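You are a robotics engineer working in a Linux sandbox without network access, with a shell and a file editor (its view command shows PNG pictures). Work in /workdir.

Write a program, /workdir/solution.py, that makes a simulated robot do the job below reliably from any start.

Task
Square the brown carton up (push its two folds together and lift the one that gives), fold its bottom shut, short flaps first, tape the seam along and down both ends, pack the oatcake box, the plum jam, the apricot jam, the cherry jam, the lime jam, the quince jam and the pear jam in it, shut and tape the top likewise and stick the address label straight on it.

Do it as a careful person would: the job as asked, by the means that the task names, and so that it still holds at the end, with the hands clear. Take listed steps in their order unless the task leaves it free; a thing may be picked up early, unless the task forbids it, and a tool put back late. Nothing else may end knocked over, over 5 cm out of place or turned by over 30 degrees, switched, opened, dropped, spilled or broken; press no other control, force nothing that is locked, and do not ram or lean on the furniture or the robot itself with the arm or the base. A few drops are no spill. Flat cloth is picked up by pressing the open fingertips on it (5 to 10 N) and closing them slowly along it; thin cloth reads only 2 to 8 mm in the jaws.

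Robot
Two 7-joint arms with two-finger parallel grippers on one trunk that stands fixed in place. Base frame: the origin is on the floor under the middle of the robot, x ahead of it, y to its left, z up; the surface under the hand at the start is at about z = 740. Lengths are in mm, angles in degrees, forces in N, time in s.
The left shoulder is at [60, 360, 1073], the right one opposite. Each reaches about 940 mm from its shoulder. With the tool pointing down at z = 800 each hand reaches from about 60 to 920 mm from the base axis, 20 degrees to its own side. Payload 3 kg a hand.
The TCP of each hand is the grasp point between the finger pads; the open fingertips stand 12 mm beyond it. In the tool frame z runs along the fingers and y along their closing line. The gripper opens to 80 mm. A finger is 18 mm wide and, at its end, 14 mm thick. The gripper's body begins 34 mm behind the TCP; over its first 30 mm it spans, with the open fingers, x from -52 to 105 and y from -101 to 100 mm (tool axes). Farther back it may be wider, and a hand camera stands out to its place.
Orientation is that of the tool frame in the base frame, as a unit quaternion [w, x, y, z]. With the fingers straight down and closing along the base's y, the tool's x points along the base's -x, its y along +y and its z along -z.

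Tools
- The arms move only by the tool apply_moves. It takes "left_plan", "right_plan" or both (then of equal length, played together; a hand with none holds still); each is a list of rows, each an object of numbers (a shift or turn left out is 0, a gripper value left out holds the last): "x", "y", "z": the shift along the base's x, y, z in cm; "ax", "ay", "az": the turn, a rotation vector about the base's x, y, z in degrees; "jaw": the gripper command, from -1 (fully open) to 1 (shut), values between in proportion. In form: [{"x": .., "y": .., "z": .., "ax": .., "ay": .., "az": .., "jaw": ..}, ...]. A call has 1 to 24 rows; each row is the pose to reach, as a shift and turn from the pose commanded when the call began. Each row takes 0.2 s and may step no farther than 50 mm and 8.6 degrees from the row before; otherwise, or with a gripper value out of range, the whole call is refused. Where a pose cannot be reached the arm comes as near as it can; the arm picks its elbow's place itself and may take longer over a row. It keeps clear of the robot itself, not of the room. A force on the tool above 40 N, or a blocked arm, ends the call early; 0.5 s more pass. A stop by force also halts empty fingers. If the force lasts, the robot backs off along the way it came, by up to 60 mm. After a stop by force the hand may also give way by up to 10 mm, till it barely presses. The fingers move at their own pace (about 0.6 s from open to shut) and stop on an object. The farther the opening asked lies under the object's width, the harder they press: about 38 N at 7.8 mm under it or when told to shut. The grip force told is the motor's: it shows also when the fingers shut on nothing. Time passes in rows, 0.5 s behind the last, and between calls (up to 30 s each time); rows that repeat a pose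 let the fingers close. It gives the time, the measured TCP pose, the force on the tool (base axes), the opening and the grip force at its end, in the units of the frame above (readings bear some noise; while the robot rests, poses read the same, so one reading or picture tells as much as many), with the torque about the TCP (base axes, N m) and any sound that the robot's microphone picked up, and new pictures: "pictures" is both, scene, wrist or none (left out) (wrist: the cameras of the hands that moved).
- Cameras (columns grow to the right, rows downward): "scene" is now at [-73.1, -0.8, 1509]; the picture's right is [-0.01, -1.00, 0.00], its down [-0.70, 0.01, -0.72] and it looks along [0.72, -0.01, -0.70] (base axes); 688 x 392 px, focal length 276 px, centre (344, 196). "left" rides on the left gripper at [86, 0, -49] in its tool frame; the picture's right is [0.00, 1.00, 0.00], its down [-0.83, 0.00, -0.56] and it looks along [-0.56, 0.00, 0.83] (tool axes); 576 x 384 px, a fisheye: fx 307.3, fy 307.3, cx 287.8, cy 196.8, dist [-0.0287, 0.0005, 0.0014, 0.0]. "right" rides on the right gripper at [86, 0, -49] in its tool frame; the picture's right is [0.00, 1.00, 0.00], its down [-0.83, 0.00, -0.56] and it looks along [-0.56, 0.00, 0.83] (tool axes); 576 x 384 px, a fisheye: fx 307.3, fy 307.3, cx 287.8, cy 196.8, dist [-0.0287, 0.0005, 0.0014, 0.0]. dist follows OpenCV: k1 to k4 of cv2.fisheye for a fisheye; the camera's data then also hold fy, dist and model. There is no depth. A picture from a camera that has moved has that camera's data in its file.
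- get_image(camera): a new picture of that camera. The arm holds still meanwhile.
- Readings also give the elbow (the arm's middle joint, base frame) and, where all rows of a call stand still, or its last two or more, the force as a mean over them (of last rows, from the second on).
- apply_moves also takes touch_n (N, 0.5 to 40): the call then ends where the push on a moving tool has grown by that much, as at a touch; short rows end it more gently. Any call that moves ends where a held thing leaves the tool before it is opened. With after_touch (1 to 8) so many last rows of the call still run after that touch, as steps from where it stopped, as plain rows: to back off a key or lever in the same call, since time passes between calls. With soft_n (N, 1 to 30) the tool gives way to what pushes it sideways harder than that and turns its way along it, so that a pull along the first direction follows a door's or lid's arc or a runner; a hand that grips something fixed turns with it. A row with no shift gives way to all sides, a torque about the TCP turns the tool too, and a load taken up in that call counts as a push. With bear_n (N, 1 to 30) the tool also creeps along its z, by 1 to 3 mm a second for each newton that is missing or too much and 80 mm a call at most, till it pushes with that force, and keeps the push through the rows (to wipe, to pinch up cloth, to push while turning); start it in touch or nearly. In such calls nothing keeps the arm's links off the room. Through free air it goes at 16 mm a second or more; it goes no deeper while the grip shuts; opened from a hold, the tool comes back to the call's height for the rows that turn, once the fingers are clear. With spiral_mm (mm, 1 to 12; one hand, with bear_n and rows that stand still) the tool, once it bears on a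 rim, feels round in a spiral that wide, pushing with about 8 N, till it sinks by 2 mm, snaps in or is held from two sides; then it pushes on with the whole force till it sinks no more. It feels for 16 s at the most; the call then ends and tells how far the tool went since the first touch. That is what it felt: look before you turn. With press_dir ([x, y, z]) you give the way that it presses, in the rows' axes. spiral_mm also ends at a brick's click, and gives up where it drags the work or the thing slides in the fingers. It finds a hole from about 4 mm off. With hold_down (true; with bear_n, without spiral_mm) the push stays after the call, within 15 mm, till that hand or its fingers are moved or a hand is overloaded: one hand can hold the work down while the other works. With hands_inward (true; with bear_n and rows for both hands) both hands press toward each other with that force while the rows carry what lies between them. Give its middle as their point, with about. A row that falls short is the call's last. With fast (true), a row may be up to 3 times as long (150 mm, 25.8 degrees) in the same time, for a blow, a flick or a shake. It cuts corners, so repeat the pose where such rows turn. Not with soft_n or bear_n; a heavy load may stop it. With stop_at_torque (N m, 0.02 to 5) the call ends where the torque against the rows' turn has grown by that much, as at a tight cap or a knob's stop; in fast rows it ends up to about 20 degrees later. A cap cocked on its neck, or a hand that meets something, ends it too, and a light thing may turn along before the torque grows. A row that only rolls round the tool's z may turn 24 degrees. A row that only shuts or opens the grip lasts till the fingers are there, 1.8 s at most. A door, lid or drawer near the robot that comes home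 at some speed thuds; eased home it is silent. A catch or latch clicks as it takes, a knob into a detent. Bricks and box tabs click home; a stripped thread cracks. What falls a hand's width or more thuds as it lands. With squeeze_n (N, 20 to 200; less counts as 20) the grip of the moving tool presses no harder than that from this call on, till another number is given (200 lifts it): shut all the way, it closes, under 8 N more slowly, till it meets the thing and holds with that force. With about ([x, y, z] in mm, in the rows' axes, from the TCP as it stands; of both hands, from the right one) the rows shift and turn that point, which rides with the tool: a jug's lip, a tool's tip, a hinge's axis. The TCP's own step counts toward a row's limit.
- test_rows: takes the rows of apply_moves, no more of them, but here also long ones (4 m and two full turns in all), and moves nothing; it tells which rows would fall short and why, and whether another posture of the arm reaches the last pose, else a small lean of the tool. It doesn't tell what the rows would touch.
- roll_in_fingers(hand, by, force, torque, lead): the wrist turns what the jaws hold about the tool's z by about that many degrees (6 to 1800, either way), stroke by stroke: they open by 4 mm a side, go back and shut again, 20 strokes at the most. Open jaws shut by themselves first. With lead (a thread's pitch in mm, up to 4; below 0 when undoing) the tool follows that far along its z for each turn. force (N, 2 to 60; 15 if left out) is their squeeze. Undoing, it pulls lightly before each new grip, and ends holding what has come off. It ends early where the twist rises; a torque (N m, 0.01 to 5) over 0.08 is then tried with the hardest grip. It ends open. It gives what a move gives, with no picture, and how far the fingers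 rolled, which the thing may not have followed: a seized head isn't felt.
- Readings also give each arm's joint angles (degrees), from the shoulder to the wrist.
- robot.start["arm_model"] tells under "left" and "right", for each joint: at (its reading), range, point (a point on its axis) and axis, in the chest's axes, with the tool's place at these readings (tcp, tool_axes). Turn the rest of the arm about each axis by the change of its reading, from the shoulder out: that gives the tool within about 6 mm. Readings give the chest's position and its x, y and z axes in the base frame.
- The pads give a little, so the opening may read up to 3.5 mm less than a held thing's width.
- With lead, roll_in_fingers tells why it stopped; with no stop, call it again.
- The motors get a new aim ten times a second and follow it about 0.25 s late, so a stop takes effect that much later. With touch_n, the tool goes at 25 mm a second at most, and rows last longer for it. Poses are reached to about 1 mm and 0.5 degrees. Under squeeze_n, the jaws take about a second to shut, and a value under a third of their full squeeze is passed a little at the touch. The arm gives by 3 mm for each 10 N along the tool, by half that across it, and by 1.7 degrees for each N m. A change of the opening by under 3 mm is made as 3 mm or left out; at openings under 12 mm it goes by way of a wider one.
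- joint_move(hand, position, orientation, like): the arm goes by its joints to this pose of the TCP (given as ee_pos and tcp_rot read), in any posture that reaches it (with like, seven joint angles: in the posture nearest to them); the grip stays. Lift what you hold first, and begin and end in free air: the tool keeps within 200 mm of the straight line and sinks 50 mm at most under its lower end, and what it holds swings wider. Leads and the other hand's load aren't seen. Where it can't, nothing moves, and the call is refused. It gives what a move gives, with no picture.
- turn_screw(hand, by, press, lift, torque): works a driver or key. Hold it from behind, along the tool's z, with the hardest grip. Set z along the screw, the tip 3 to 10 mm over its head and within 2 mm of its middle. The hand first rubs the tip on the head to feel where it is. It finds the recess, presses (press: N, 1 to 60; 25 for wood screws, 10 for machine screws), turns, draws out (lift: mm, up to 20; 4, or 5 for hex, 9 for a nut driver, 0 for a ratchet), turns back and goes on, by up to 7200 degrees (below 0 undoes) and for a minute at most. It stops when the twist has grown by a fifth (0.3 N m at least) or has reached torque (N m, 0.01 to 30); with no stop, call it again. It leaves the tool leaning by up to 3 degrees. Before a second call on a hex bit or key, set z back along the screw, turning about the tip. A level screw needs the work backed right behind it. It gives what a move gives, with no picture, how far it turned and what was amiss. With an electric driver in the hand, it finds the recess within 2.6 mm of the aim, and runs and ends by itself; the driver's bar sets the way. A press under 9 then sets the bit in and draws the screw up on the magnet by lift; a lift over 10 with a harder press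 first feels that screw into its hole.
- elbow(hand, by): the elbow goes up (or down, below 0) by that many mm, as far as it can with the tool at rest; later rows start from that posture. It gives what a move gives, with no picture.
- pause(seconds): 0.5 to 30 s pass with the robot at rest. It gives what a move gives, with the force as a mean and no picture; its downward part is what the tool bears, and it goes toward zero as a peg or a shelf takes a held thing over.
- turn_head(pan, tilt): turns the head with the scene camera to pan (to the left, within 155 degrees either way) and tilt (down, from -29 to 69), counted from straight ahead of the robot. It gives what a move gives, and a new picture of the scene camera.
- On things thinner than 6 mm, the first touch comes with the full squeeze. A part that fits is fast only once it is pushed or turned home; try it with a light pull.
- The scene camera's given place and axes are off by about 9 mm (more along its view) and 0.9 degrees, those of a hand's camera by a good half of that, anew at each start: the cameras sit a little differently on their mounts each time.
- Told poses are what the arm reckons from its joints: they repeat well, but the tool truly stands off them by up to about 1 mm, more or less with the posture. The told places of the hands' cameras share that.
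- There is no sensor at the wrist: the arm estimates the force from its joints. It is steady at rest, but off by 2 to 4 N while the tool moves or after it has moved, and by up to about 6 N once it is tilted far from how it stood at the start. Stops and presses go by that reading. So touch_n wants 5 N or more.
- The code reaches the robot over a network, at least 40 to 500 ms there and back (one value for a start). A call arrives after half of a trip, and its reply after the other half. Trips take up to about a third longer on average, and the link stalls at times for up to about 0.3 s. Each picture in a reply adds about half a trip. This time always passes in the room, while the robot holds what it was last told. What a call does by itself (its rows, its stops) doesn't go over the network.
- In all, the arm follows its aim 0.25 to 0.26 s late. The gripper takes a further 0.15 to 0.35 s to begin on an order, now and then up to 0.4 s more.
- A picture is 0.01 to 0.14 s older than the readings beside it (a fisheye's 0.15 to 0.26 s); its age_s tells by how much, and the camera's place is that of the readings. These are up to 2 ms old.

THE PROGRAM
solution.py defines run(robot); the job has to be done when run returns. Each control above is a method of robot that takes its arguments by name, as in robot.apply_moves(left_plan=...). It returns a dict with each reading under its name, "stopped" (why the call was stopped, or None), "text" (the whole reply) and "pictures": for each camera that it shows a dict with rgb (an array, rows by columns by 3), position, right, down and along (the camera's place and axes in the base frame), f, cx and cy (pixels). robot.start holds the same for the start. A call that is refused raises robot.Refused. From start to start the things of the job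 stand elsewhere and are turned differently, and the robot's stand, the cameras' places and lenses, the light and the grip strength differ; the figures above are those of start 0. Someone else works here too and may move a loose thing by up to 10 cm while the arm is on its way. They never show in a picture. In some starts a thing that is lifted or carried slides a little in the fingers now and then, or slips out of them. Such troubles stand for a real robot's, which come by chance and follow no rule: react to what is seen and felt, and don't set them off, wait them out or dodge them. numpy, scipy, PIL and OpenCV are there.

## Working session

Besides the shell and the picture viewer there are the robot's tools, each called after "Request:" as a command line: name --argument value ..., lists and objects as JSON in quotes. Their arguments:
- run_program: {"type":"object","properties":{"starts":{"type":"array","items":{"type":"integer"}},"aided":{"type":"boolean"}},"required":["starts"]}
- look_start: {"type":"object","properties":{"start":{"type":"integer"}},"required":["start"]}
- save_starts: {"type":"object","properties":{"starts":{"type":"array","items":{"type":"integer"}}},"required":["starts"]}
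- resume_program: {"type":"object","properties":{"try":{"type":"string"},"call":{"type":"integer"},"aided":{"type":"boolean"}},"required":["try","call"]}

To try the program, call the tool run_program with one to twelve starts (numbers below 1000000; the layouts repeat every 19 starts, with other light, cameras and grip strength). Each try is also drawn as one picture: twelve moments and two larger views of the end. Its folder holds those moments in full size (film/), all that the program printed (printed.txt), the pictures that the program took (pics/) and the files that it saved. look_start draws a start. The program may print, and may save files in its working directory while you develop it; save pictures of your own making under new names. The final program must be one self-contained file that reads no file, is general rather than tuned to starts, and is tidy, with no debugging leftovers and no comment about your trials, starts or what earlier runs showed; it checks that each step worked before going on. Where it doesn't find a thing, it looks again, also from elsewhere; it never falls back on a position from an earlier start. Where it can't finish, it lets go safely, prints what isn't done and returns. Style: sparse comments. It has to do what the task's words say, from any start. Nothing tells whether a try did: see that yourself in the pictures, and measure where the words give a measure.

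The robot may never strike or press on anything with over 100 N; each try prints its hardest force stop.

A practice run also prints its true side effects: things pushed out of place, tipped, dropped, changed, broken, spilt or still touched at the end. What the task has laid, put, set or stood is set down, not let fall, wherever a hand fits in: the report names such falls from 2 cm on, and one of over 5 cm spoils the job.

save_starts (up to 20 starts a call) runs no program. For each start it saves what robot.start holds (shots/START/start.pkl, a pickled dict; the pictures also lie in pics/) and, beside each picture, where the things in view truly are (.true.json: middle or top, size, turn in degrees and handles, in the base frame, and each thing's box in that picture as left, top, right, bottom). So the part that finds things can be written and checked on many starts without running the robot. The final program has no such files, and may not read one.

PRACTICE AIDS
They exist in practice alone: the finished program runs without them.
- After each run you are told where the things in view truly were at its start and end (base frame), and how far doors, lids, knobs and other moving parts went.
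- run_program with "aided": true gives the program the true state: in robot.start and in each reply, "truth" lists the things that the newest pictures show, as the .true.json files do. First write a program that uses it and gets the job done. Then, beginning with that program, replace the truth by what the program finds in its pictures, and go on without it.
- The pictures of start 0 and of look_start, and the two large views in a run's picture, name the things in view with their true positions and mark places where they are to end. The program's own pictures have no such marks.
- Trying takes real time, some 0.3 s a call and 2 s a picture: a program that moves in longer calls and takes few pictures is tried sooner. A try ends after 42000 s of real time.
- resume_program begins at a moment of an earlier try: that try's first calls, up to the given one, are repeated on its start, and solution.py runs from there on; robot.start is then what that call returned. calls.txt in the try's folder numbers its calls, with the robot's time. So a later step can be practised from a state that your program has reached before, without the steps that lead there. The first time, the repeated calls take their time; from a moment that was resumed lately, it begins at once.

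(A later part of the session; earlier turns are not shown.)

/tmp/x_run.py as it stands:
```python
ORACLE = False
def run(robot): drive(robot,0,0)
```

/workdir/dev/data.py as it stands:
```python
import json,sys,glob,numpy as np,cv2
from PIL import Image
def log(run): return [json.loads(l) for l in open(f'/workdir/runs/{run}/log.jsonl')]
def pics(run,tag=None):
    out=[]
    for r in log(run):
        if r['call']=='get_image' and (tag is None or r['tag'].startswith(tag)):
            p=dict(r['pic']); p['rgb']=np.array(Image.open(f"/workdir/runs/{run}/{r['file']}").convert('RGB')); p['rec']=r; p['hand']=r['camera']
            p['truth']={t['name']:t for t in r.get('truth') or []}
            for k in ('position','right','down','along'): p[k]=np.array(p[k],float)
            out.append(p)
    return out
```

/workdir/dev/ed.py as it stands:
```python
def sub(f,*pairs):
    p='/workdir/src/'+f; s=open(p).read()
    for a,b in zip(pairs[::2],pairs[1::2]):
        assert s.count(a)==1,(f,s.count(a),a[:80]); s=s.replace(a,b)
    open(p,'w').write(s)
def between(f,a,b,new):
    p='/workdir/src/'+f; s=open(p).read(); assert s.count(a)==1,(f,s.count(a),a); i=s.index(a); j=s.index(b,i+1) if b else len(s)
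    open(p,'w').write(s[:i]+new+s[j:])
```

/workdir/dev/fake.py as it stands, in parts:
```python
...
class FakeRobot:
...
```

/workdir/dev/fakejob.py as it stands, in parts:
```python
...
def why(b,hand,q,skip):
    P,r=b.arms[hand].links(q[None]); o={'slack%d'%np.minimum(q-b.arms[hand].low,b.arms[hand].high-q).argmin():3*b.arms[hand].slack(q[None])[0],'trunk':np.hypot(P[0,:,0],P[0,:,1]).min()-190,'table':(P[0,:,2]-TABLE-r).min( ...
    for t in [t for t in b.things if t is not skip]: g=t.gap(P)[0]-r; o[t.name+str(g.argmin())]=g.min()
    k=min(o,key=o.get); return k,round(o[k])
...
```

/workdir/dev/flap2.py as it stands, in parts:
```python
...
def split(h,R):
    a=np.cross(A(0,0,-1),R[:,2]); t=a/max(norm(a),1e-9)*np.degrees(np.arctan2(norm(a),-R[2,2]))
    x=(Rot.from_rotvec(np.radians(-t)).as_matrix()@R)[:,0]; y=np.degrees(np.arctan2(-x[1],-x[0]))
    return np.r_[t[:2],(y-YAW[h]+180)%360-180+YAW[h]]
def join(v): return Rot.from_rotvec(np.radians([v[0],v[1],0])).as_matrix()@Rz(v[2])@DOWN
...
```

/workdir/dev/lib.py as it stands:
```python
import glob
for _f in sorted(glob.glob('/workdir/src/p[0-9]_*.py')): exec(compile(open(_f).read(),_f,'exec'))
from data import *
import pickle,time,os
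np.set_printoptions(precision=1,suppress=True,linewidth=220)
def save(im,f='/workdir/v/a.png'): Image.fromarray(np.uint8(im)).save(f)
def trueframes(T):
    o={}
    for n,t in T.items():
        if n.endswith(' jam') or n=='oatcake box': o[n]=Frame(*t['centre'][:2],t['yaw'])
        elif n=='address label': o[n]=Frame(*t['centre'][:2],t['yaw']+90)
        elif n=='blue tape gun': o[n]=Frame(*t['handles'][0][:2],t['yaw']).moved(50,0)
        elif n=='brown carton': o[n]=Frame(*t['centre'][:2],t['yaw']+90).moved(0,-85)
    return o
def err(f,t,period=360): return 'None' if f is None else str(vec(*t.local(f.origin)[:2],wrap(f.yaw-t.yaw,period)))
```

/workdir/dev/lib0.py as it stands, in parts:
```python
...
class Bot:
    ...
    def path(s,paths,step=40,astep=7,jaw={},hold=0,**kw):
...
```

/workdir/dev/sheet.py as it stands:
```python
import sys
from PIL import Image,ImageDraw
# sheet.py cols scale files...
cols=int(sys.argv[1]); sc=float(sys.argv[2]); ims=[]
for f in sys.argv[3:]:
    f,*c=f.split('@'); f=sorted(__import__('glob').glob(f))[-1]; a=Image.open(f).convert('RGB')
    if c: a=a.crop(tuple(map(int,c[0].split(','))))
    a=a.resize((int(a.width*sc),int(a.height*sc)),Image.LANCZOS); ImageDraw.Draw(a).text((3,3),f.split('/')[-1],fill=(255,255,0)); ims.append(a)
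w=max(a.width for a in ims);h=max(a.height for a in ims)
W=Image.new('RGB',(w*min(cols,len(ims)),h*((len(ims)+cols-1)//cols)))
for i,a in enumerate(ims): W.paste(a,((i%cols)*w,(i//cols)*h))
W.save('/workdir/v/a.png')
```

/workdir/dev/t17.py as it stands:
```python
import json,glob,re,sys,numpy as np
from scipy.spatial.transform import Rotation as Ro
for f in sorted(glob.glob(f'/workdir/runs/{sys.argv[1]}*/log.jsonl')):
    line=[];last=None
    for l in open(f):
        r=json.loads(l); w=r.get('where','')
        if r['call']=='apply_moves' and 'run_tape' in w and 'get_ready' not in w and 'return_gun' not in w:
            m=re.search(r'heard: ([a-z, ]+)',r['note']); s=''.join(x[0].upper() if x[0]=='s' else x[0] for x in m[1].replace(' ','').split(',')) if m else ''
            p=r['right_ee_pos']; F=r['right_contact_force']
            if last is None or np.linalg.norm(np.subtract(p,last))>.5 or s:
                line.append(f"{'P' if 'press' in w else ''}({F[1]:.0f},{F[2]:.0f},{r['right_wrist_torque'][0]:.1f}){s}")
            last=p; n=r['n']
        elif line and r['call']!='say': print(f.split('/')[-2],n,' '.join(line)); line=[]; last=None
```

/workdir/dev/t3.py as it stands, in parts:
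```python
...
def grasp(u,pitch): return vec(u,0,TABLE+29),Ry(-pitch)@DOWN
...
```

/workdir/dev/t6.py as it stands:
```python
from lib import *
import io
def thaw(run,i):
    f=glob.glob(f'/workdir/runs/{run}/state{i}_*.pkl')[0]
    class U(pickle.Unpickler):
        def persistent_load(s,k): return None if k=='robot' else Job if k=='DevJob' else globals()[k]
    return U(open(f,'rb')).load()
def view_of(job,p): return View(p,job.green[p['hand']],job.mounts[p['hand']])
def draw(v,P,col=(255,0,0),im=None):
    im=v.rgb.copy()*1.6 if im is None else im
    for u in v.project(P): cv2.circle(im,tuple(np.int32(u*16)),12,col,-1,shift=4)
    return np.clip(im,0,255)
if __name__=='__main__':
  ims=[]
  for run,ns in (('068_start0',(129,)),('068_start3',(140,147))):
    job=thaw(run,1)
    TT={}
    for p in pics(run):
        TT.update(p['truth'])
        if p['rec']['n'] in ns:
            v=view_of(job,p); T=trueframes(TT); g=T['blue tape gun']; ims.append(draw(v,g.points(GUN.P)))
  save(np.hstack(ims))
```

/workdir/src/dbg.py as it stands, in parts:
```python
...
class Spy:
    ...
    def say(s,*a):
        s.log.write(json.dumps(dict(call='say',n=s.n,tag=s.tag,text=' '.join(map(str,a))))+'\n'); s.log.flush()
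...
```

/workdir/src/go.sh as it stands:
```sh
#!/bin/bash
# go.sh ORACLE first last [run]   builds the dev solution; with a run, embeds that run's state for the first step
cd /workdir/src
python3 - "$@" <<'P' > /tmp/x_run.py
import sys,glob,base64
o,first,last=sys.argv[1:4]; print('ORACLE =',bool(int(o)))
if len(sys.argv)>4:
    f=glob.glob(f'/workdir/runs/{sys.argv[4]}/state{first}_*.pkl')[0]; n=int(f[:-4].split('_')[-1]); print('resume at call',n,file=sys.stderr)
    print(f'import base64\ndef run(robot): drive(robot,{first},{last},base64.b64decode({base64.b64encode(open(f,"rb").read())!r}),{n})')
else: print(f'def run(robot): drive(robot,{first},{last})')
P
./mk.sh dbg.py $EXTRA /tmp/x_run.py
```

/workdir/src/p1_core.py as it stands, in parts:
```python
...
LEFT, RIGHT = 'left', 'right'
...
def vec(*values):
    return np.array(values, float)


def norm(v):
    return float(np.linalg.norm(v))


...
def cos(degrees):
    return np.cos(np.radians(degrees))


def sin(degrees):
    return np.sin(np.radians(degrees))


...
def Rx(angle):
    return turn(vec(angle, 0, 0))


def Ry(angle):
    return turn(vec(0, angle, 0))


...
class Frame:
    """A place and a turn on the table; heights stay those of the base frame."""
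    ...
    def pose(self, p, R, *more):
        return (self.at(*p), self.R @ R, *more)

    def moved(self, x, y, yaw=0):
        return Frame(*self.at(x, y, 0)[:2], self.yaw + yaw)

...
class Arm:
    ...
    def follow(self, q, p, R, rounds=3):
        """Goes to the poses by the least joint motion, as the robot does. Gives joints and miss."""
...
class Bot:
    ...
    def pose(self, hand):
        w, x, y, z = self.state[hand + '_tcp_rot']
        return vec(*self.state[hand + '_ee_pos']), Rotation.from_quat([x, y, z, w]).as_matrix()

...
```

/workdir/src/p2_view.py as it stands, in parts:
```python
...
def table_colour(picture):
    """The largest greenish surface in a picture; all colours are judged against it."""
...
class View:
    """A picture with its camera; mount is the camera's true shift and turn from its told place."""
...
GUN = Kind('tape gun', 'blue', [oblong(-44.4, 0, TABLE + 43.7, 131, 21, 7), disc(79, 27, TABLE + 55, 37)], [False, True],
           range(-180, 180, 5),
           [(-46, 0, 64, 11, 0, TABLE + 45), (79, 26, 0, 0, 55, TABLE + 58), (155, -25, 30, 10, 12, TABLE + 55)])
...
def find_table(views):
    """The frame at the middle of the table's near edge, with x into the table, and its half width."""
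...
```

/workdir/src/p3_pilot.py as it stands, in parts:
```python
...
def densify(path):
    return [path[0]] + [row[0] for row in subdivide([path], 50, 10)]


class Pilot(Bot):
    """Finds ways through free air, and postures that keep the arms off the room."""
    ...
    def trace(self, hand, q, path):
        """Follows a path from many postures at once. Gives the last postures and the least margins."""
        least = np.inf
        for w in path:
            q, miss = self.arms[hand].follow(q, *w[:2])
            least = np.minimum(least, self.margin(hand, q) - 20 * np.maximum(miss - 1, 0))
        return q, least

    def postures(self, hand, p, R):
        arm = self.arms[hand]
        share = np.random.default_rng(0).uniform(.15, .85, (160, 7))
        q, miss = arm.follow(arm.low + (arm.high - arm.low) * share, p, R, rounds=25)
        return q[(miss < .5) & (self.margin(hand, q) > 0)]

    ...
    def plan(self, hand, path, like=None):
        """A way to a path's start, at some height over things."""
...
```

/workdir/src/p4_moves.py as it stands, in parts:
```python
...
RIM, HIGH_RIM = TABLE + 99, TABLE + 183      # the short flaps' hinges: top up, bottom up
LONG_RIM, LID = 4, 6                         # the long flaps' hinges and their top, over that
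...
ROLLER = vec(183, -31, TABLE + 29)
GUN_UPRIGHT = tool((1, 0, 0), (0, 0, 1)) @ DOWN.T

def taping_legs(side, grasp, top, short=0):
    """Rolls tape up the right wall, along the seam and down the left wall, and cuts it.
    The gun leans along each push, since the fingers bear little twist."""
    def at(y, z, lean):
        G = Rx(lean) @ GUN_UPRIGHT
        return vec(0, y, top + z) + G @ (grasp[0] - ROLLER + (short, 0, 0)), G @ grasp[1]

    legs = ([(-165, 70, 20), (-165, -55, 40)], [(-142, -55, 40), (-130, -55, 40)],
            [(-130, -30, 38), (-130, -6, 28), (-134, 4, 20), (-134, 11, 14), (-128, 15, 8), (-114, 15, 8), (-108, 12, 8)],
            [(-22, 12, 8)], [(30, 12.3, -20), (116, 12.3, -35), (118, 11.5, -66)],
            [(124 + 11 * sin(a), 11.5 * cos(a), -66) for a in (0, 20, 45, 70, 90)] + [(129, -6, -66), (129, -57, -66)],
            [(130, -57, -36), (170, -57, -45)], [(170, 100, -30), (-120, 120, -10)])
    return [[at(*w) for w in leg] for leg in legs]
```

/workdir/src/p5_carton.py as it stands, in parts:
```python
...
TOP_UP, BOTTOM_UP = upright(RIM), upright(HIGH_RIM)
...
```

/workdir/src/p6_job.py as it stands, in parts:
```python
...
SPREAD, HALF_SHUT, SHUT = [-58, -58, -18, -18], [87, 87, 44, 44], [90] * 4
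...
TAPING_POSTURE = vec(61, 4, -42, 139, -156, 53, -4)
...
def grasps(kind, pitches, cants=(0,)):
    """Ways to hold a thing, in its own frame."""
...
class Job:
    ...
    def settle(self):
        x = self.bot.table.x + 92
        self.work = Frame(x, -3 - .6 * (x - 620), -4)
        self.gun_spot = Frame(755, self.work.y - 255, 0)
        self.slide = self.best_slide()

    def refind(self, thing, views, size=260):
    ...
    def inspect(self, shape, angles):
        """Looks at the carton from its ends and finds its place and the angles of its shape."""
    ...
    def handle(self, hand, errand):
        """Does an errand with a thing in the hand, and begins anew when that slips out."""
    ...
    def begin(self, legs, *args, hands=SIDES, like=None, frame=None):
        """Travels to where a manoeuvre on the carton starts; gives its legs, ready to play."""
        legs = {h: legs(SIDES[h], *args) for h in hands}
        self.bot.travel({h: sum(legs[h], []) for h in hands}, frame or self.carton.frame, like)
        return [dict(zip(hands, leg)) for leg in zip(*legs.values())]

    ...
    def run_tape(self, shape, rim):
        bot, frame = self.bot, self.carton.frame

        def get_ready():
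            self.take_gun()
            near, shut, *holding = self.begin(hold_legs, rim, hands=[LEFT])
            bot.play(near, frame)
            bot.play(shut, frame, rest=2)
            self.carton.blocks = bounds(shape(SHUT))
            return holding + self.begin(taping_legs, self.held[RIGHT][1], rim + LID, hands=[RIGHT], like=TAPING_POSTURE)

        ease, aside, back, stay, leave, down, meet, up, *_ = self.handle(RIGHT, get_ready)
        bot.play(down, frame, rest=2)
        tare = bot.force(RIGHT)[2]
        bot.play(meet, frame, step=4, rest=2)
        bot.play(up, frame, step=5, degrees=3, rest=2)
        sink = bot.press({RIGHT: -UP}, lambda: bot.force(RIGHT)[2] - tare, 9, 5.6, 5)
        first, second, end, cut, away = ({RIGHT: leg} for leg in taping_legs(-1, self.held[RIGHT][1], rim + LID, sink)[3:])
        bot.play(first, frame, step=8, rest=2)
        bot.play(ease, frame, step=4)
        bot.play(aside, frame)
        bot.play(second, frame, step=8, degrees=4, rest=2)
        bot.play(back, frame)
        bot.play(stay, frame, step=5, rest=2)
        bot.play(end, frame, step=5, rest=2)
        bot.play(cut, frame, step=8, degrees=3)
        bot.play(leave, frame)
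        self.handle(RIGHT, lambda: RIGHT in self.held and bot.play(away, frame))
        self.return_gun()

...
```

```bash
cd /workdir/dev; python3 t17.py 072; python3 t18.py 072; cat t18.py | head -30
```

```text
072_start0 165 (-3,-4,0.0) (-8,-5,-1.1) (-4,-5,-0.4)rr (-4,1,0.1)r P(-4,3,0.1) (-5,4,0.1)rr (-5,14,-0.9)r (-3,6,-1.2)rr (-2,1,-0.6)rr (3,-4,0.5)rr (-3,-4,0.1)S (-2,-5,0.1) (-2,-6,0.0)
072_start0 386 (-2,-3,-0.1) (-8,-3,-1.1)r (-4,-4,-0.3)Srr (-4,2,0.1)r (-3,3,0.3)rr (-5,13,-0.9)r (-3,6,-1.3)rr (-3,-0,-0.5)rr (6,-3,0.8)rrSr (-2,-4,0.2)rS (-1,-4,0.1)
072_start11 191 (1,-7,0.5) (-5,-7,-0.8) (1,-9,-0.1)rr (-2,-0,0.4)r (-2,1,0.5)rrr (-2,10,-0.6)r (1,2,-0.8)rr (-0,-3,-0.2)rr (0,-2,-0.2) (6,-6,0.8)rr (2,-6,0.4) (3,-6,0.3)S
072_start13 170 (2,-2,0.4) (-4,-0,-0.2) (2,-3,0.3)r (-1,5,0.9)r (0,5,0.8)rr (2,4,0.8) (0,13,-0.3)r (1,6,-0.2)rr (1,2,0.2)r (4,1,0.1)r (5,-2,1.0)rr (1,-2,0.7)S (2,-2,0.6) (3,-2,0.6)
072_start13 401 (2,-2,0.5) (-4,-2,-0.3)r (1,-4,0.3)Sr (0,3,0.6)Sr (-1,5,0.7)rrr (-1,12,-0.3)r (1,6,-0.3)rr (1,1,0.0)r (1,1,-0.0)r (7,0,1.2)rrSr (0,-2,0.5) (1,-2,0.7) (3,-1,0.5)S
072_start13 443 (3,-2,0.4) (-3,-1,-0.3) (1,-2,0.4) (1,-1,0.5) (-0,7,0.7) (-1,13,-0.4) (1,7,-0.3) (0,3,-0.1) (1,5,-0.1) (7,-0,1.2) (1,-2,0.6) (3,-2,0.6)
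072_start3 168 (-6,-5,0.1) (-12,-2,-1.0) (-7,-4,-0.1)rr (-6,-0,0.2) P(-6,3,0.4)r (-6,2,0.4)rrr (-7,15,-0.7)r (-7,6,-1.1)rr (-6,1,-0.4)rr (-5,0,-0.3) (-1,-4,0.7)rr (-6,-3,0.3)S (-5,-4,0.3) (-5,-4,0.2)
072_start3 388 (-4,-2,0.1) (-12,-3,-1.1)r (-6,-2,-0.2)Srr (-6,-1,0.1) P(-6,2,0.3)r (-7,6,0.5)rrr (-8,17,-0.7)r (-7,8,-1.2)rr (-6,2,-0.4)rr (0,-2,0.9)rrSr (-5,-5,0.3)rS (-3,-3,0.1)
072_start0 175 bot ##############################..................... 0.59 ##############################..................... 0.51
072_start0 395 top ################################################### 0.39 ################################################### 0.38
072_start11 213 bot ##############################..................... 0.62 ##############################..................... 0.54
072_start13 180 bot ############################....................... 0.54 ###############################.................... 0.47
072_start13 411 top ################################################### 0.38 ..................################################# 0.40
072_start13 453 top ################################################### 0.37 .................################################## 0.39
072_start3 178 bot ##############################..................... 0.54 #############################...................... 0.58
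072_start3 397 top ################################################### 0.38 ################################################### 0.42
from t6 import *
import sys,re
for run in sorted(glob.glob(f'/workdir/runs/{sys.argv[1]}*')):
    run=run.split('/')[-1]; st=sorted(glob.glob(f'/workdir/runs/{run}/state*.pkl')); job=thaw(run,int(st[0].split('state')[1].split('_')[0]))
    PP={p['rec']['n']:p for p in pics(run)}
    for l in open(f'/workdir/runs/{run}/log.jsonl'):
        r=json.loads(l); t=r.get('text','')
        if r['call']=='say' and t.startswith('CARTON') and '[90, 90, 90, 90] got' in t and r['tag'].startswith('taping'):
            f=Frame(*eval(re.search(r'got (\(.*?\))',t)[1])); top=(HIGH_RIM if 'bottom' in t else RIM)+LID; o=[]
            for n,side in ((r['n']-1,1),(r['n'],-1)):
                v=view_of(job,PP[n]); zs=np.arange(2,104,2)
                P=f.points(np.array([[(x,side*124,top-z) for x in (-10,0,10,-50,-42,42,50)] for z in zs])); b=sample(v.colours[...,1],v.project(P))
                d=np.median(b[:,3:],1)-np.median(b[:,:3],1); o.append(''.join('#' if x>.1 else '.' for x in d)+' %.2f'%np.median(d[d>.1]))
            print(run,r['n'],t.split()[1][:3],*o)
```

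```bash
cd /workdir/dev; cat > t22.py <<'E'
from fake import *
import lib
def jobs():
    o=[]
    for n in range(19):
        if n==5: continue
        r=FakeRobot(n); b=Pilot(r); b.table,b.half_width=find_table([View(p,table_colour(p),np.zeros(6)) for p in r.start['pictures'].values()])
        x=b.table.x+92; o.append((n,b,Frame(x,-3-.6*(x-620),-4)))
    return o
J=jobs()
def legs_of(L,grasp,top):
    def at(y,z,lean):
        G=Rx(lean)@GUN_UPRIGHT
        return vec(0,y,top+z)+G@(grasp[0]-ROLLER),G@grasp[1]
    return [at(*w) for leg in L for w in leg]
def test(L,name,ns=(0,1,3,7,11,13,15,18),dy=0,dyaw=0,verbose=False):
    o=[]
    for n,b,w in J:
        if n not in ns: continue
        res=[]
        for top in (HIGH_RIM+LID,RIM+LID):
            f=w.moved(0,dy,dyaw); b.things=[]
            g=grasps(GUN,[0])[0]; path=[f.pose(*x) for x in legs_of(L,g,top)]; path=densify(path)
            Q=b.postures(RIGHT,*path[0][:2]); Q=Q[np.linalg.norm(Q-TAPING_POSTURE,axis=1)<120]
            if not len(Q): res.append('none'); continue
            M=b.trace(RIGHT,Q,path)[1]; q=Q[M.argmax()]; ws=[]
            for i,x in enumerate(path): q,miss=b.arms[RIGHT].follow(q[None],*x[:2]); q=q[0]; ws.append((why(b,RIGHT,q,None)[1]-20*max(0,miss[0]-1),why(b,RIGHT,q,None)[0],i))
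            res.append('%4.0f %s@%d'%min(ws))
        o.append(f'{n}(x{w.x:.0f}): '+' / '.join(res))
    print(name,len(path)); print('   '+'\n   '.join(o))
END=[[(124+11*sin(a),11.5*cos(a),-66) for a in (0,20,45,70,90)]+[(129,-6,-66),(129,-57,-66)],[(130,-57,-36),(170,-57,-45)],[(170,100,-30),(-120,120,-10)]]
def wall(l): return [[(-165,70,min(l,20)),(-165,-55,l)],[(-142,-55,l),(-130,-55,l)],[(-130,-30,l),(-130,-6,min(l,28)),(-134,4,min(l,20)),(-134,11,min(l,14)),(-128,15,8),(-114,15,8),(-108,12,8)],[(-22,12,8)]]
OLD=[[(30,11.5,-25),(100,11.5,-66),(118,11.5,-66)]]
if __name__=='__main__':
    for l in 8,25,40: test(wall(l)+OLD+END,f'wall {l}')
    test(wall(8)+[[(30,12.3,-20),(116,12.3,-35),(118,11.5,-66)]]+END,'new second')
E
OMP_NUM_THREADS=1 python3 t22.py
```

```text
wall 8 50
   0(x619):   42 slack4@3 /   33 slack4@3
   1(x617):   43 slack4@3 /   34 slack4@3
   3(x615):   44 slack4@3 /   34 slack4@3
   7(x584):   47 trunk@28 /   37 trunk@32
   11(x657):   26 slack4@3 /   21 slack4@3
   13(x582):   46 trunk@29 /   36 trunk@32
   15(x657):   26 slack4@3 /   21 slack4@3
   18(x622):   41 slack4@3 /   32 slack4@3
wall 25 50
   0(x619):   17 slack4@3 /   14 slack4@3
   1(x617):   18 slack4@3 /   15 slack4@3
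   3(x615):   19 slack4@3 /   15 trunk@32
   7(x584):   34 slack4@3 /   24 slack4@3
   11(x657):    2 slack4@3 /    5 slack4@2
   13(x582):   35 slack4@3 /   25 slack4@3
   15(x657):    3 slack4@3 /    5 trunk@22
   18(x622):   16 slack4@3 /   13 slack4@3
wall 40 52
   0(x619):  -16 trunk@25 /    2 slack4@4
   1(x617):   -7 slack4@4 /    3 slack4@4
   3(x615):    0 slack4@4 /    3 slack4@4
   7(x584):   13 slack4@4 /    8 slack4@4
   11(x657): -232 slack4@4 /  -22 trunk@23
   13(x582):   15 slack4@4 /    9 slack4@4
   15(x657): -136 slack4@3 /  -21 trunk@23
   18(x622):  -32 slack4@4 /    1 slack4@4
new second 50
   0(x619):   42 slack4@3 /   33 slack4@3
   1(x617):   43 slack4@3 /   34 slack4@3
   3(x615):   44 slack4@3 /   34 slack4@3
   7(x584):   46 trunk@28 /   37 trunk@32
   11(x657):   26 slack4@3 /   21 slack4@3
   13(x582):   45 trunk@29 /   36 trunk@32
   15(x657):   26 slack4@3 /   21 slack4@3
   18(x622):   41 slack4@3 /   32 slack4@3
```

```bash
cd /workdir/dev; cat > t23.py <<'E'
from t22 import *
n,b,w=J[0]; print(b.arms[RIGHT].low,b.arms[RIGHT].high)
def best(b,f,L,pitch,top,con=True):
    g=grasps(GUN,[pitch])[0]; path=densify([f.pose(*x) for x in legs_of(L,g,top)])
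    Q=b.postures(RIGHT,*path[0][:2])
    if con: Q=Q[np.linalg.norm(Q-TAPING_POSTURE,axis=1)<120]
    if not len(Q): return -999,None,path
    M=b.trace(RIGHT,Q,path)[1]; return M.max(),Q[M.argmax()],path
if __name__=='__main__':
    m,q,path=best(b,w,wall(30)+OLD+END,0,HIGH_RIM+LID)
    for i,x in enumerate(path):
        q=b.arms[RIGHT].follow(q[None],*x[:2])[0][0]
        if i%3==0: print(i,x[0].round(),q.round(),why(b,RIGHT,q,None))
    for pitch in -15,0,12,24:
        for l in 25,40,60:
            print(pitch,l,[(n,[int(best(b,w,wall(l)+OLD+END,pitch,t,False)[0]) for t in (HIGH_RIM+LID,RIM+LID)]) for n,b,w in J if n in(0,7,11)],best(J[0][1],J[0][2],wall(l)+OLD+END,pitch,RIM+LID,False)[1].round())
E
OMP_NUM_THREADS=1 python3 t23.py
```

```text
[-164.  -99. -164.    6. -164.  -33. -209.] [164.  99. 164. 174. 164. 179. 119.]
0 [ 601. -259. 1160.] [ -23.  -21.   36.  142. -154.   34.   10.] ('slack4', 31)
3 [ 599. -285. 1017.] [ -24.   -2.   37.  151. -161.   60.   21.] ('slack4', 10)
6 [ 602. -250. 1042.] [ -22.   -5.   39.  148. -154.   56.   18.] ('slack4', 29)
9 [ 605. -210. 1110.] [ -21.  -13.   42.  143. -146.   45.   -2.] ('slack4', 55)
12 [ 608. -166. 1118.] [ -21.  -11.   46.  140. -139.   46.  -15.] ('trunk', 65)
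15 [ 616.  -41. 1118.] [ -15.    7.   56.  128. -128.   61.  -40.] ('trunk', 106)
18 [ 625.   77. 1119.] [  -0.   26.   55.  113. -127.   75.  -78.] ('slack4', 110)
21 [ 632.  182. 1074.] [  18.   44.   47.   93. -131.   82. -108.] ('slack4', 98)
24 [ 638.  269. 1043.] [  33.   60.   42.   69. -134.   81. -132.] ('trunk', 83)
27 [ 639.  283. 1040.] [  35.   63.   42.   63. -134.   80. -133.] ('trunk', 75)
30 [ 639.  280. 1026.] [  35.   63.   42.   64. -135.   81. -132.] ('trunk', 77)
33 [637. 257. 996.] [  31.   62.   42.   72. -136.   83. -117.] ('slack4', 83)
36 [ 636.  242. 1031.] [  27.   57.   46.   78. -136.   84. -103.] ('slack4', 84)
39 [ 637.  253. 1113.] [  27.   54.   49.   74. -133.   82. -107.] ('slack4', 92)
42 [ 632.  188. 1207.] [  13.   39.   56.   88. -127.   79.  -99.] ('slack4', 111)
45 [ 623.   55. 1219.] [ -13.   15.   64.  111. -119.   65.  -80.] ('trunk', 123)
48 [ 614.  -77. 1231.] [ -30.  -16.   58.  125. -118.   35.  -54.] ('trunk', 37)
-15 25 [(0, [37, 35]), (7, [53, 43]), (11, [24, 24])] [  18.   -3.    2.  151. -151.   76.    6.]
-15 40 [(0, [37, 34]), (7, [49, 42]), (11, [25, 24])] [  18.   -3.    2.  151. -151.   76.    6.]
-15 60 [(0, [37, 25]), (7, [49, 25]), (11, [27, 24])] [  20.   -3.   -1.  151. -151.   76.    6.]
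0 25 [(0, [17, 14]), (7, [33, 23]), (11, [2, 5])] [  19.   -9.   -4.  148. -155.   52.    4.]
0 40 [(0, [-15, 2]), (7, [13, 8]), (11, [-232, -21])] [  27.   -9.  -12.  148. -155.   53.    2.]
0 60 [(0, [-101, -11]), (7, [-18, -1]), (11, [-606, -47])] [  27.   -9.  -12.  148. -155.   53.    2.]
12 25 [(0, [-55, -239]), (7, [-101, -249]), (11, [-270, -402])] [  21.  -12.   -9.  143. -158.   32.    2.]
12 40 [(0, [-695, -3741]), (7, [-443, -536]), (11, [-4108, -3629])] [-123.   17.  135.  144. -155.   36.  -10.]
12 60 [(0, [-1623, -3742]), (7, [-1111, -3866]), (11, [-4133, -4278])] [ -29.  -15.   41.  141. -162.   28.   16.]
24 25 [(0, [-881, -1007]), (7, [-919, -1070]), (11, [-860, -5195])] [  15.  -10.   -6.  135. -161.   12.    3.]
24 40 [(0, [-877, -1040]), (7, [-996, -1033]), (11, [-1389, -5195])] [-112.   22.  120.  139. -144.   21.  -28.]
24 60 [(0, [-890, -1345]), (7, [-891, -1507]), (11, [-1753, -5195])] [-112.   22.  120.  139. -144.   21.  -28.]
```

```bash
cd /workdir/dev; python3 lg.py 072_start13 'CARTON|FAIL' | tail -6; python3 lg.py 072_start13 384 402 | cut -c1-260; ls ../runs/072_start13/*.png | tail -8; python3 sheet.py 2 1 '/workdir/runs/072_start13/p41[01]*' '/workdir/runs/072_start13/p45[23]*'
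```

```text
351 CARTON top 2 guess (620.0, -4.1, -8.2) [85, 85, 25, 25] got (619.7, -5.6, -8.9) [83, 85, 25, 25] 0.79 true (619.5, -4.5, -8.7) [84, 84, 24, 24] [89.9]
359 CARTON top 2 guess (619.7, -5.6, -8.9) [87, 87, 44, 44] got (619.5, -4.7, -8.8) [85, 86, 44, 44] 0.82 true (619.5, -4.5, -8.7) [87, 87, 43, 44] [89.9]
371 CARTON top 2 guess (622.0, -4.2, -4.0) [87, 87, 44, 44] got (623.5, -4.3, -4.5) [86, 86, 44, 44] 0.82 true (623.0, -4.0, -3.8) [87, 87, 43, 43] [89.9]
411 CARTON top 2 guess (623.5, -4.3, -4.5) [90, 90, 90, 90] got (623.5, -4.3, -4.4) [96, 94, 86, 84] 0.86 true (623.0, -4.5, -3.8) [90, 90, 90, 90] [89.9]
453 CARTON top 2 guess (623.5, -4.3, -4.4) [90, 90, 90, 90] got (623.0, -5.5, -4.1) [114, 102, 84, 86] 0.85 true (623.0, -4.5, -3.8) [90, 90, 90, 90] [89.9]
453 FAIL <lambda>:1685>tape:1554 Trouble('the tape does not hold the seam')
384 apply tape:1550>run_tape:1568>play:237 l[630 63 860]F[0 1 10]w40 r[606 -225 967]F[-3 2 -2]w22 
385 apply tape:1550>run_tape:1570>play:237 l[630 63 860]F[0 1 10]w40 r[609 -190 967]F[-3 -4 -2]w22 heard: rip
386 apply tape:1550>run_tape:1571>play:237 l[630 63 860]F[1 1 10]w40 r[608 -194 1023]F[-3 1 -4]w22 heard: snap, rip
387 apply tape:1550>run_tape:1571>play:237 l[630 63 860]F[1 1 10]w40 r[611 -168 1036]F[-3 0 3]w22 heard: snap, rip
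388 apply press:285>shift:263>play:237 l[630 63 860]F[1 1 10]w40 r[611 -168 1035]F[-3 0 5]w22 
389 apply press:285>shift:263>play:237 l[630 63 860]F[1 1 9]w40 r[611 -169 1035]F[-3 0 7]w22 
390 apply tape:1550>run_tape:1573>play:237 l[630 63 860]F[1 1 9]w40 r[617 -83 1035]F[-2 -1 5]w22 heard: rip, rip, rip
391 apply tape:1550>run_tape:1574>play:237 l[628 63 867]F[1 1 0]w39 r[617 -83 1035]F[-2 -1 5]w22 
392 apply tape:1550>run_tape:1575>play:237 l[610 408 1145]F[0 -1 0]w80 r[618 -82 1035]F[-4 1 6]w22 
393 apply tape:1550>run_tape:1576>play:237 l[610 408 1145]F[1 0 0]w80 r[629 50 1039]F[-4 -1 12]w22 heard: rip
394 apply tape:1550>run_tape:1576>play:237 l[610 408 1145]F[1 0 0]w80 r[637 169 994]F[-4 1 6]w23 heard: rip, rip
395 apply tape:1550>run_tape:1576>play:237 l[610 408 1145]F[1 0 0]w80 r[644 267 958]F[-3 1 1]w22 heard: rip
396 apply tape:1550>run_tape:1577>play:237 l[619 -56 878]F[1 0 0]w80 r[644 267 958]F[-3 1 1]w22 heard: rip
397 apply tape:1550>run_tape:1578>play:237 l[620 -56 859]F[-1 1 9]w79 r[644 267 958]F[-5 1 1]w22 
398 apply tape:1550>run_tape:1579>play:237 l[620 -56 859]F[-1 1 9]w79 r[645 281 892]F[0 7 0]w22 heard: rip, rip, snap, rip
399 apply tape:1550>run_tape:1580>play:237 l[620 -56 859]F[0 1 8]w79 r[645 272 939]F[-4 0 -2]w23 
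400 apply tape:1550>run_tape:1581>play:237 l[613 438 1165]F[1 0 1]w80 r[645 272 940]F[-2 1 -2]w23 
401 apply run_tape:1582>handle:1289>play:237 l[613 438 1165]F[1 0 1]w80 r[614 -124 1151]F[-3 3 -1]w22 heard: snap
402 apply put:1259>travel:743>play:237 l[613 438 1165]F[1 1 1]w80 r[712 -220 994]F[-3 1 -3]w22 
../runs/072_start13/p373_right.png
../runs/072_start13/p410_left.png
../runs/072_start13/p411_right.png
../runs/072_start13/p415_right.png
../runs/072_start13/p452_left.png
../runs/072_start13/p453_right.png
../runs/072_start13/p454_left.png
../runs/072_start13/p455_right.png
```

View /workdir/v/a.png

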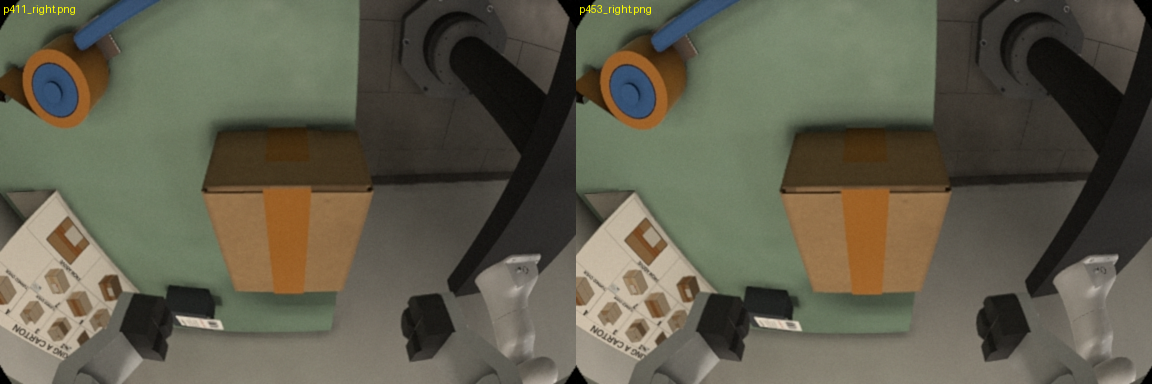

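```bash
cd /workdir/dev; cat > t24.py <<'E'
from t22 import *
NEW=[[(30,12.3,-20),(116,12.3,-35),(118,11.5,-66)]]
def legs2(L,grasp,top):
    def at(y,z,lean,skew=0):
        G=Ry(-skew)@Rx(lean)@GUN_UPRIGHT
        return vec(0,y,top+z)+G@(grasp[0]-ROLLER),G@grasp[1]
    return [at(*w) for leg in L for w in leg]
def best(b,f,L,pitch,top):
    g=grasps(GUN,[pitch])[0]; path=densify([f.pose(*x) for x in legs2(L,g,top)])
    Q=b.postures(RIGHT,*path[0][:2]); Q=Q[np.linalg.norm(Q-TAPING_POSTURE,axis=1)<120]
    if not len(Q): return -999
    return b.trace(RIGHT,Q,path)[1].max()
def both(b,f,L,pitch): return int(min(best(b,f,L,pitch,t) for t in (HIGH_RIM+LID,RIM+LID)))
if __name__=='__main__':
  print([(n,round(w.x)) for n,b,w in J])
  for n,b,w in J:
    if n in (0,7,11):
        print('layout',n,round(w.x),round(w.y))
        for dyaw in -5,0,5,10: print('  dyaw',dyaw,[both(b,w.moved(0,dy,dyaw),wall(35)+NEW+END,0) for dy in (-15,0,15,30,45,60)])
        print('  pitch',[both(b,w,wall(35)+NEW+END,p) for p in (4,0,-4,-8)])
E
OMP_NUM_THREADS=1 python3 t24.py; cat > t25.py <<'E'
import json,glob,collections
o=collections.defaultdict(lambda:[0,0])
for f in glob.glob('/workdir/runs/*/log.jsonl'):
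    s=int(f.split('start')[1].split('/')[0])
    for l in open(f):
        r=json.loads(l)
        for i,h in enumerate(('left','right')): o[s][i]=max(o[s][i],r.get(h+'_finger_force',0) or 0)
print({k:v for k,v in sorted(o.items())})
E
python3 t25.py
```

```text
[(0, 619), (1, 617), (2, 602), (3, 615), (4, 613), (6, 607), (7, 584), (8, 613), (9, 614), (10, 617), (11, 657), (12, 617), (13, 582), (14, 587), (15, 657), (16, 612), (17, 612), (18, 622)]
layout 0 619 -2
  dyaw -5 [19, -16, -277, -881, -857, -4980]
  dyaw 0 [-49, 3, 8, -63, -5311, -4865]
  dyaw 5 [-2397, -999, -219, -72, -11, -121]
  dyaw 10 [-999, -999, -999, -999, -2720, -999]
  pitch [-107, 3, 13, 22]
layout 7 584 18
  dyaw -5 [30, -9, -272, -898, -845, -5091]
  dyaw 0 [7, 13, 13, -6036, -5461, -5136]
  dyaw 5 [-254, -146, -15, 0, 0, -158]
  dyaw 10 [-999, -999, -999, -337, -189, -76]
  pitch [2, 13, 21, 29]
layout 11 657 -25
  dyaw -5 [9, -3987, -4202, -5134, -4967, -4796]
  dyaw 0 [-286, -155, -28, -4173, -4162, -4636]
  dyaw 5 [-999, -999, -2561, -999, -220, -4416]
  dyaw 10 [-999, -999, -999, -999, -999, -999]
  pitch [-366, -155, 0, 10]
{0: [19.7, 38.8], 3: [42.4, 44.5], 7: [0.1, 0.1], 11: [20.5, 33.5], 13: [20.2, 27.0]}
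```

```bash
cd /workdir/dev; cat > t26.py <<'E'
from t24 import *
import sys
for n,b,w in J:
    if n in map(int,sys.argv[2:]):
        print('layout',n,round(w.x),round(w.y))
        for dyaw in -15,-10,-7,-4,0: print('  dyaw',dyaw,[both(b,w.moved(0,dy,dyaw),wall(35)+NEW+END,int(sys.argv[1])) for dy in (-90,-70,-55,-40,-25,-10,5)])
E
(OMP_NUM_THREADS=1 python3 t26.py 0 0 7 11 > /tmp/a & OMP_NUM_THREADS=1 python3 t26.py -15 0 11 > /tmp/b; wait); cat /tmp/a /tmp/b
```

```text
layout 0 619 -2
  dyaw -15 [25, 27, -10, -6152, -5971, -5788, -1032]
  dyaw -10 [14, 25, 32, 33, -46, -5628, -5455]
  dyaw -7 [-34, 8, 15, 22, 26, -45, -278]
  dyaw -4 [-327, -124, -9, 6, 13, 17, -13]
  dyaw 0 [-999, -999, -999, -270, -139, -3, 5]
layout 7 584 18
  dyaw -15 [10, 13, 11, -186, -472, -730, -5350]
  dyaw -10 [19, 21, 23, 25, -13, -263, -911]
  dyaw -7 [10, 20, 28, 31, 33, -11, -252]
  dyaw -4 [-66, 4, 12, 19, 24, 27, -8]
  dyaw 0 [-2280, -260, -117, 0, 4, 9, 14]
layout 11 657 -25
  dyaw -15 [25, 19, -113, -1710, -5776, -931, -5080]
  dyaw -10 [0, 9, 17, 17, -119, -904, -5260]
  dyaw -7 [-298, -114, 0, 7, 15, -3934, -5351]
  dyaw -4 [-999, -999, -285, -141, 0, 6, -60]
  dyaw 0 [-999, -999, -999, -2401, -3375, -242, -113]
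layout 0 619 -2
  dyaw -15 [28, 31, 34, 37, 25, -4209, -4399]
  dyaw -10 [34, 37, 39, 42, 45, 47, 3]
  dyaw -7 [33, 42, 44, 46, 48, 51, 46]
  dyaw -4 [17, 27, 34, 41, 47, 50, 51]
  dyaw 0 [-38, 7, 14, 21, 27, 34, 33]
layout 11 657 -25
  dyaw -15 [38, 43, 48, 37, -14, -270, -4243]
  dyaw -10 [30, 35, 40, 44, 47, 28, -4071]
  dyaw -7 [19, 27, 34, 39, 43, 47, 29]
  dyaw -4 [5, 14, 21, 27, 32, 38, 42]
  dyaw 0 [-999, -102, 2, 8, 15, 21, 26]
```

```bash
cd /workdir/dev; cat > e.py <<'E'
from ed import *
sub('p6_job.py',"Frame(x, -3 - .6 * (x - 620), -4)","Frame(x, -33 - .6 * (x - 620), -11)")
sub('p4_moves.py',"""[(-165, 70, 20), (-165, -55, 40)], [(-142, -55, 40), (-130, -55, 40)],
            [(-130, -30, 38), (-130, -6, 28),""","""[(-165, 70, 20), (-165, -55, 33)], [(-142, -55, 33), (-130, -55, 33)],
            [(-130, -30, 33), (-130, -6, 28),""")
E
python3 e.py; time OMP_NUM_THREADS=1 python3 fake.py 2>&1 | cut -c1-260
```

```text
0: t=989 calls=356 jm=11 moved=6 
1: t=974 calls=353 jm=8 moved=6 
2: t=1017 calls=367 jm=10 moved=7 
3: t=936 calls=338 jm=5 moved=5 
4: t=979 calls=355 jm=9 moved=6 
5: t=15 calls=5 jm=1 moved=0 FAIL looking round survey:17>travel:46 no safe way for the arm
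      left plan 33 from [ 367.2  512.1 1040. ] q [-42.3 -34.2  12.  155.   16.   62.6  60.6] entry [ 367.2  512.1 1040. ] room 305 n=44 best 56 [-32.6 -33.6   2.6 155.3  10.3  61.4  65.4] ((56, 'slack3'), 0, 0) of 2 miss 0
      right plan -1426 from [ 520. -290. 1060.] q [ 20.6 -13.6 -11.4 135.1  -3.1  58.3  11.1] entry [ 683.8  206.6 1040. ] room 81 n=0
6: t=954 calls=347 jm=6 moved=6 
7: t=974 calls=358 jm=6 moved=7 
8: t=1034 calls=374 jm=13 moved=7 CHOOSE oatcake box room-11 stretch664 left plan 28 from [ 660.5  216.8 1033.8] q [ -5.   14.5  16.1 106.3  11.6  60.3 -96.2] entry [715. 450. 842.] room 26 n=61 best 95 [ -36.4   42.1   32.2  100.   -29.5   46.6 -176.2] ((95, 
    CHOOSE oatcake box room-11 stretch664 left plan 28 from [ 660.5  216.8 1033.8] q [ -5.   14.5  16.1 106.3  11.6  60.3 -96.2] entry [715. 450. 842.] room 26 n=113 best 142 [ -3.4  36.6  -4.9 101.3   4.3  42.3 -16.5] ((142, 'apricot jam4'), 2, 0) of 4 miss 0
9: t=964 calls=349 jm=7 moved=6 
10: t=972 calls=351 jm=8 moved=6 links -1 wall right pack:528>stow:540>put:179>travel:147
11: t=140 calls=59 jm=2 moved=5 FAIL making room make_room:295><genexpr>:295>stand_aside:285>handle:209>errand:282>put_on_table:30>put_on_table:198 no place for the pear jam
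12: t=967 calls=350 jm=8 moved=6 
13: t=1036 calls=377 jm=15 moved=7 
14: t=945 calls=343 jm=9 moved=5 
15: t=1034 calls=374 jm=12 moved=7 
16: t=921 calls=331 jm=3 moved=5 
17: t=940 calls=342 jm=4 moved=6 
18: t=1011 calls=367 jm=10 moved=7 
real	2m58.974s
user	5m44.511s
sys	0m0.595s
```

```bash
cd /workdir/dev; cat t14.py; OMP_NUM_THREADS=1 python3 t14.py 11 1
```

```text
from fake import *
n=int(sys.argv[1]); r=FakeRobot(n); job=FakeJob(r); r.job=job; job.n=n; ims=[]
op=job.put_on_table
def put(hand,frames):
    t=job.held[hand][0]; a=t.frame
    try: op(hand,frames)
    finally: print(t.name,round(a.x),round(a.y),'->',round(t.frame.x),round(t.frame.y),len(frames),[(round(f.x),round(f.y)) for f in frames[::12]])
job.put_on_table=put
try:
    for i,(name,step) in enumerate(job.steps()):
        step()
        if i<2: ims.append(plot(job,job.swept(True))); print(job.slide)
        if i==int(sys.argv[2]): break
except Trouble as e: print(name,e)
ims.append(plot(job,job.swept(False))); save(np.hstack(ims))
(0, -120, np.float64(2.862405226111747))
oatcake box 666 417 -> 612 435 18 [(660, 615), (612, 435)]
cherry jam 787 362 -> 732 459 108 [(804, 435), (804, 399), (708, 615), (756, 627), (672, 627), (780, 459), (624, 615), (732, 459), (828, 459)]
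lime jam 650 -210 -> 612 -416 60 [(636, -440), (672, -452), (612, -416), (804, -452), (600, -452)]
quince jam 644 -322 -> 672 -452 24 [(804, -452), (672, -452)]
pear jam 732 -204 -> 732 -204 12 [(804, -452)]
making room no place for the pear jam
```

View /workdir/v/a.png

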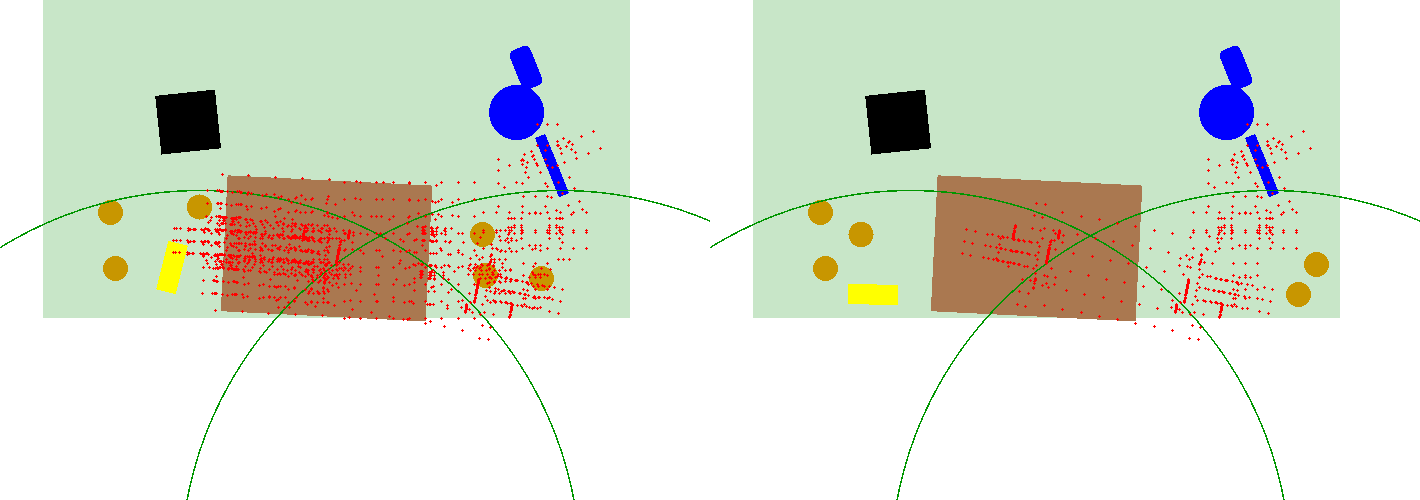

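```bash
cd /workdir/dev; cat > e.py <<'E'
from ed import *
sub('p6_job.py',"""        x = self.bot.table.x + 92
        self.work = Frame(x, -33 - .6 * (x - 620), -11)
""","""        x = self.bot.table.x + 92
        y = -3 - .6 * (x - 620)
        spare = np.clip(y - self.bot.table.y + self.bot.half_width - 475, 0, 25)
        self.work = Frame(x, y - spare, -6 - spare / 6)
""","""            return holding + self.begin(taping_legs, self.held[RIGHT][1], rim + LID, hands=[RIGHT], like=TAPING_POSTURE)

        ease, aside, back, stay, leave, down, meet, up, *_ = self.handle(RIGHT, get_ready)
""","""            grasp = self.held[RIGHT][1]
            lean = next((lean for lean in (36, 30, 24) if bot.plan(
                RIGHT, [frame.pose(*w) for w in sum(taping_legs(-1, grasp, rim + LID, lean), [])], TAPING_POSTURE).margin > 10), 18)
            return holding + self.begin(taping_legs, grasp, rim + LID, lean, hands=[RIGHT], like=TAPING_POSTURE)

        ease, aside, back, stay, leave, down, meet, up, *_ = self.handle(RIGHT, get_ready)
""","rim + LID, sink)[3:]","rim + LID, short=sink)[3:]")
sub('p4_moves.py',"def taping_legs(side, grasp, top, short=0):","def taping_legs(side, grasp, top, first=8, short=0):","""[(-165, 70, 20), (-165, -55, 33)], [(-142, -55, 33), (-130, -55, 33)],
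            [(-130, -30, 33), (-130, -6, 28), (-134, 4, 20),""","""[(-165, 70, 18), (-165, -55, first)], [(-142, -55, first), (-130, -55, first)],
            [(-130, -30, first), (-130, -6, first), (-134, 4, 20),""")
E
python3 e.py; cd ../src; cat > /tmp/x_twice.py <<'E'
_drive=drive
def drive(robot,first=0,last=99,state=None,n=0):
    job=_drive(robot,first,last,state,n)
    job.robot.say('AGAIN'); job.run_tape(TOP_UP,RIM); job.inspect(TOP_UP,SHUT)
E
EXTRA=/tmp/x_twice.py ./go.sh 0 10 10 072_start13
```

```text
resume at call 359
```

Request:
resume_program --try "072_start13" --call 359 --aided true

```text
start 13: the program ran to its end; ended at 1041 s after 99 calls; force stops 0; side effects: none; picture: runs/074_start13/film.png
truly, at the start (base frame, mm): brown carton middle [665.0, 173.0, 742.0], turned -67.0 degrees; oatcake box middle [619.0, 498.0, 770.0], turned 0.0 degrees; brown carton inside top [624.0, 156.0, 828.0], turned -67.0 degrees; plum jam middle [716.0, 401.0, 772.0], turned -44.0 degrees; apricot jam middle [744.0, 552.0, 772.0], turned -98.0 degrees; cherry jam middle [951.0, 234.0, 772.0], turned -174.0 degrees; lime jam middle [592.0, -159.0, 772.0], turned 46.0 degrees; quince jam middle [584.0, -284.0, 772.0], turned 21.0 degrees; pear jam middle [756.0, -166.0, 772.0], turned -54.0 degrees; address label middle [877.0, 376.0, 815.0], turned -98.0 degrees; brown carton back bottom flap middle [644.0, -20.0, 752.0], turned to 0.0 degrees (shut 90.0, open 0.0); brown carton back wall middle [730.0, 17.0, 752.0], turned to 178.0 degrees (shut 90.0, open 0.0); brown carton front bottom flap middle [578.0, 137.0, 742.0], turned to 0.0 degrees (shut 90.0, open 0.0); brown carton back top flap middle [817.0, 53.0, 752.0],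 turned to 0.0 degrees (shut 90.0, open 0.0); brown carton left bottom flap middle [568.0, 171.0, 749.0], turned to 0.0 degrees (shut 90.0, open 0.0); brown carton left wall middle [651.0, 206.0, 749.0], turned to 2.0 degrees (shut 90.0, open 0.0)
truly, at the end (base frame, mm): brown carton middle [710.0, -10.0, 792.0], turned -94.0 degrees; address label middle [877.0, 376.0, 815.0], turned -98.0 degrees; brown carton right top flap middle [618.0, -83.0, 839.0], turned to 89.8 degrees (shut 90.0, open 0.0); brown carton left top flap middle [628.0, 74.0, 839.0], turned to 89.8 degrees (shut 90.0, open 0.0); brown carton right wall middle [615.0, -126.0, 792.0], turned to 89.9 degrees (shut 90.0, open 0.0); brown carton left wall middle [631.0, 117.0, 792.0], turned to 89.9 degrees (shut 90.0, open 0.0); brown carton front top flap middle [667.0, -7.0, 843.0], turned to 90.1 degrees (shut 90.0, open 0.0); brown carton back top flap middle [579.0, -2.0, 843.0], turned to 90.1 degrees (shut 90.0, open 0.0); brown carton back wall middle [536.0, 1.0, 792.0], turned to 90.1 degrees (shut 90.0, open 0.0); blue tape gun middle [838.0, -276.0, 769.0], turned 14.0 degrees; label feeder middle [902.0, 372.0, 777.0], turned -98.0 degrees
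truly, parts that move: brown carton back bottom flap turns from 90 (shut) to 0 (open) degrees: 0 at the start, 0 to 90.1 on the way, 90 at the end; brown carton back wall turns from 90 (shut) to 0 (open) degrees: 178 at the start, 45.3 to 178 on the way, 90.1 at the end; brown carton front bottom flap turns from 90 (shut) to 0 (open) degrees: 0 at the start, 0 to 90.1 on the way, 90 at the end; brown carton back top flap turns from 90 (shut) to 0 (open) degrees: 0 at the start, -38.8 to 90.2 on the way, 90.1 at the end; brown carton left bottom flap turns from 90 (shut) to 0 (open) degrees: 0 at the start, 0 to 102 on the way, 89.7 at the end; brown carton left wall turns from 90 (shut) to 0 (open) degrees: 2 at the start, 2 to 134.7 on the way, 89.9 at the end; brown carton left top flap turns from 90 (shut) to 0 (open) degrees: 0 at the start, -112.4 to 101.8 on the way, 89.8 at the end; brown carton front top flap turns from 90 (shut) to 0 (open) degrees: 0 at the start, -42 to 90.2 on the way, 90.1 at the end
done 412 245
```

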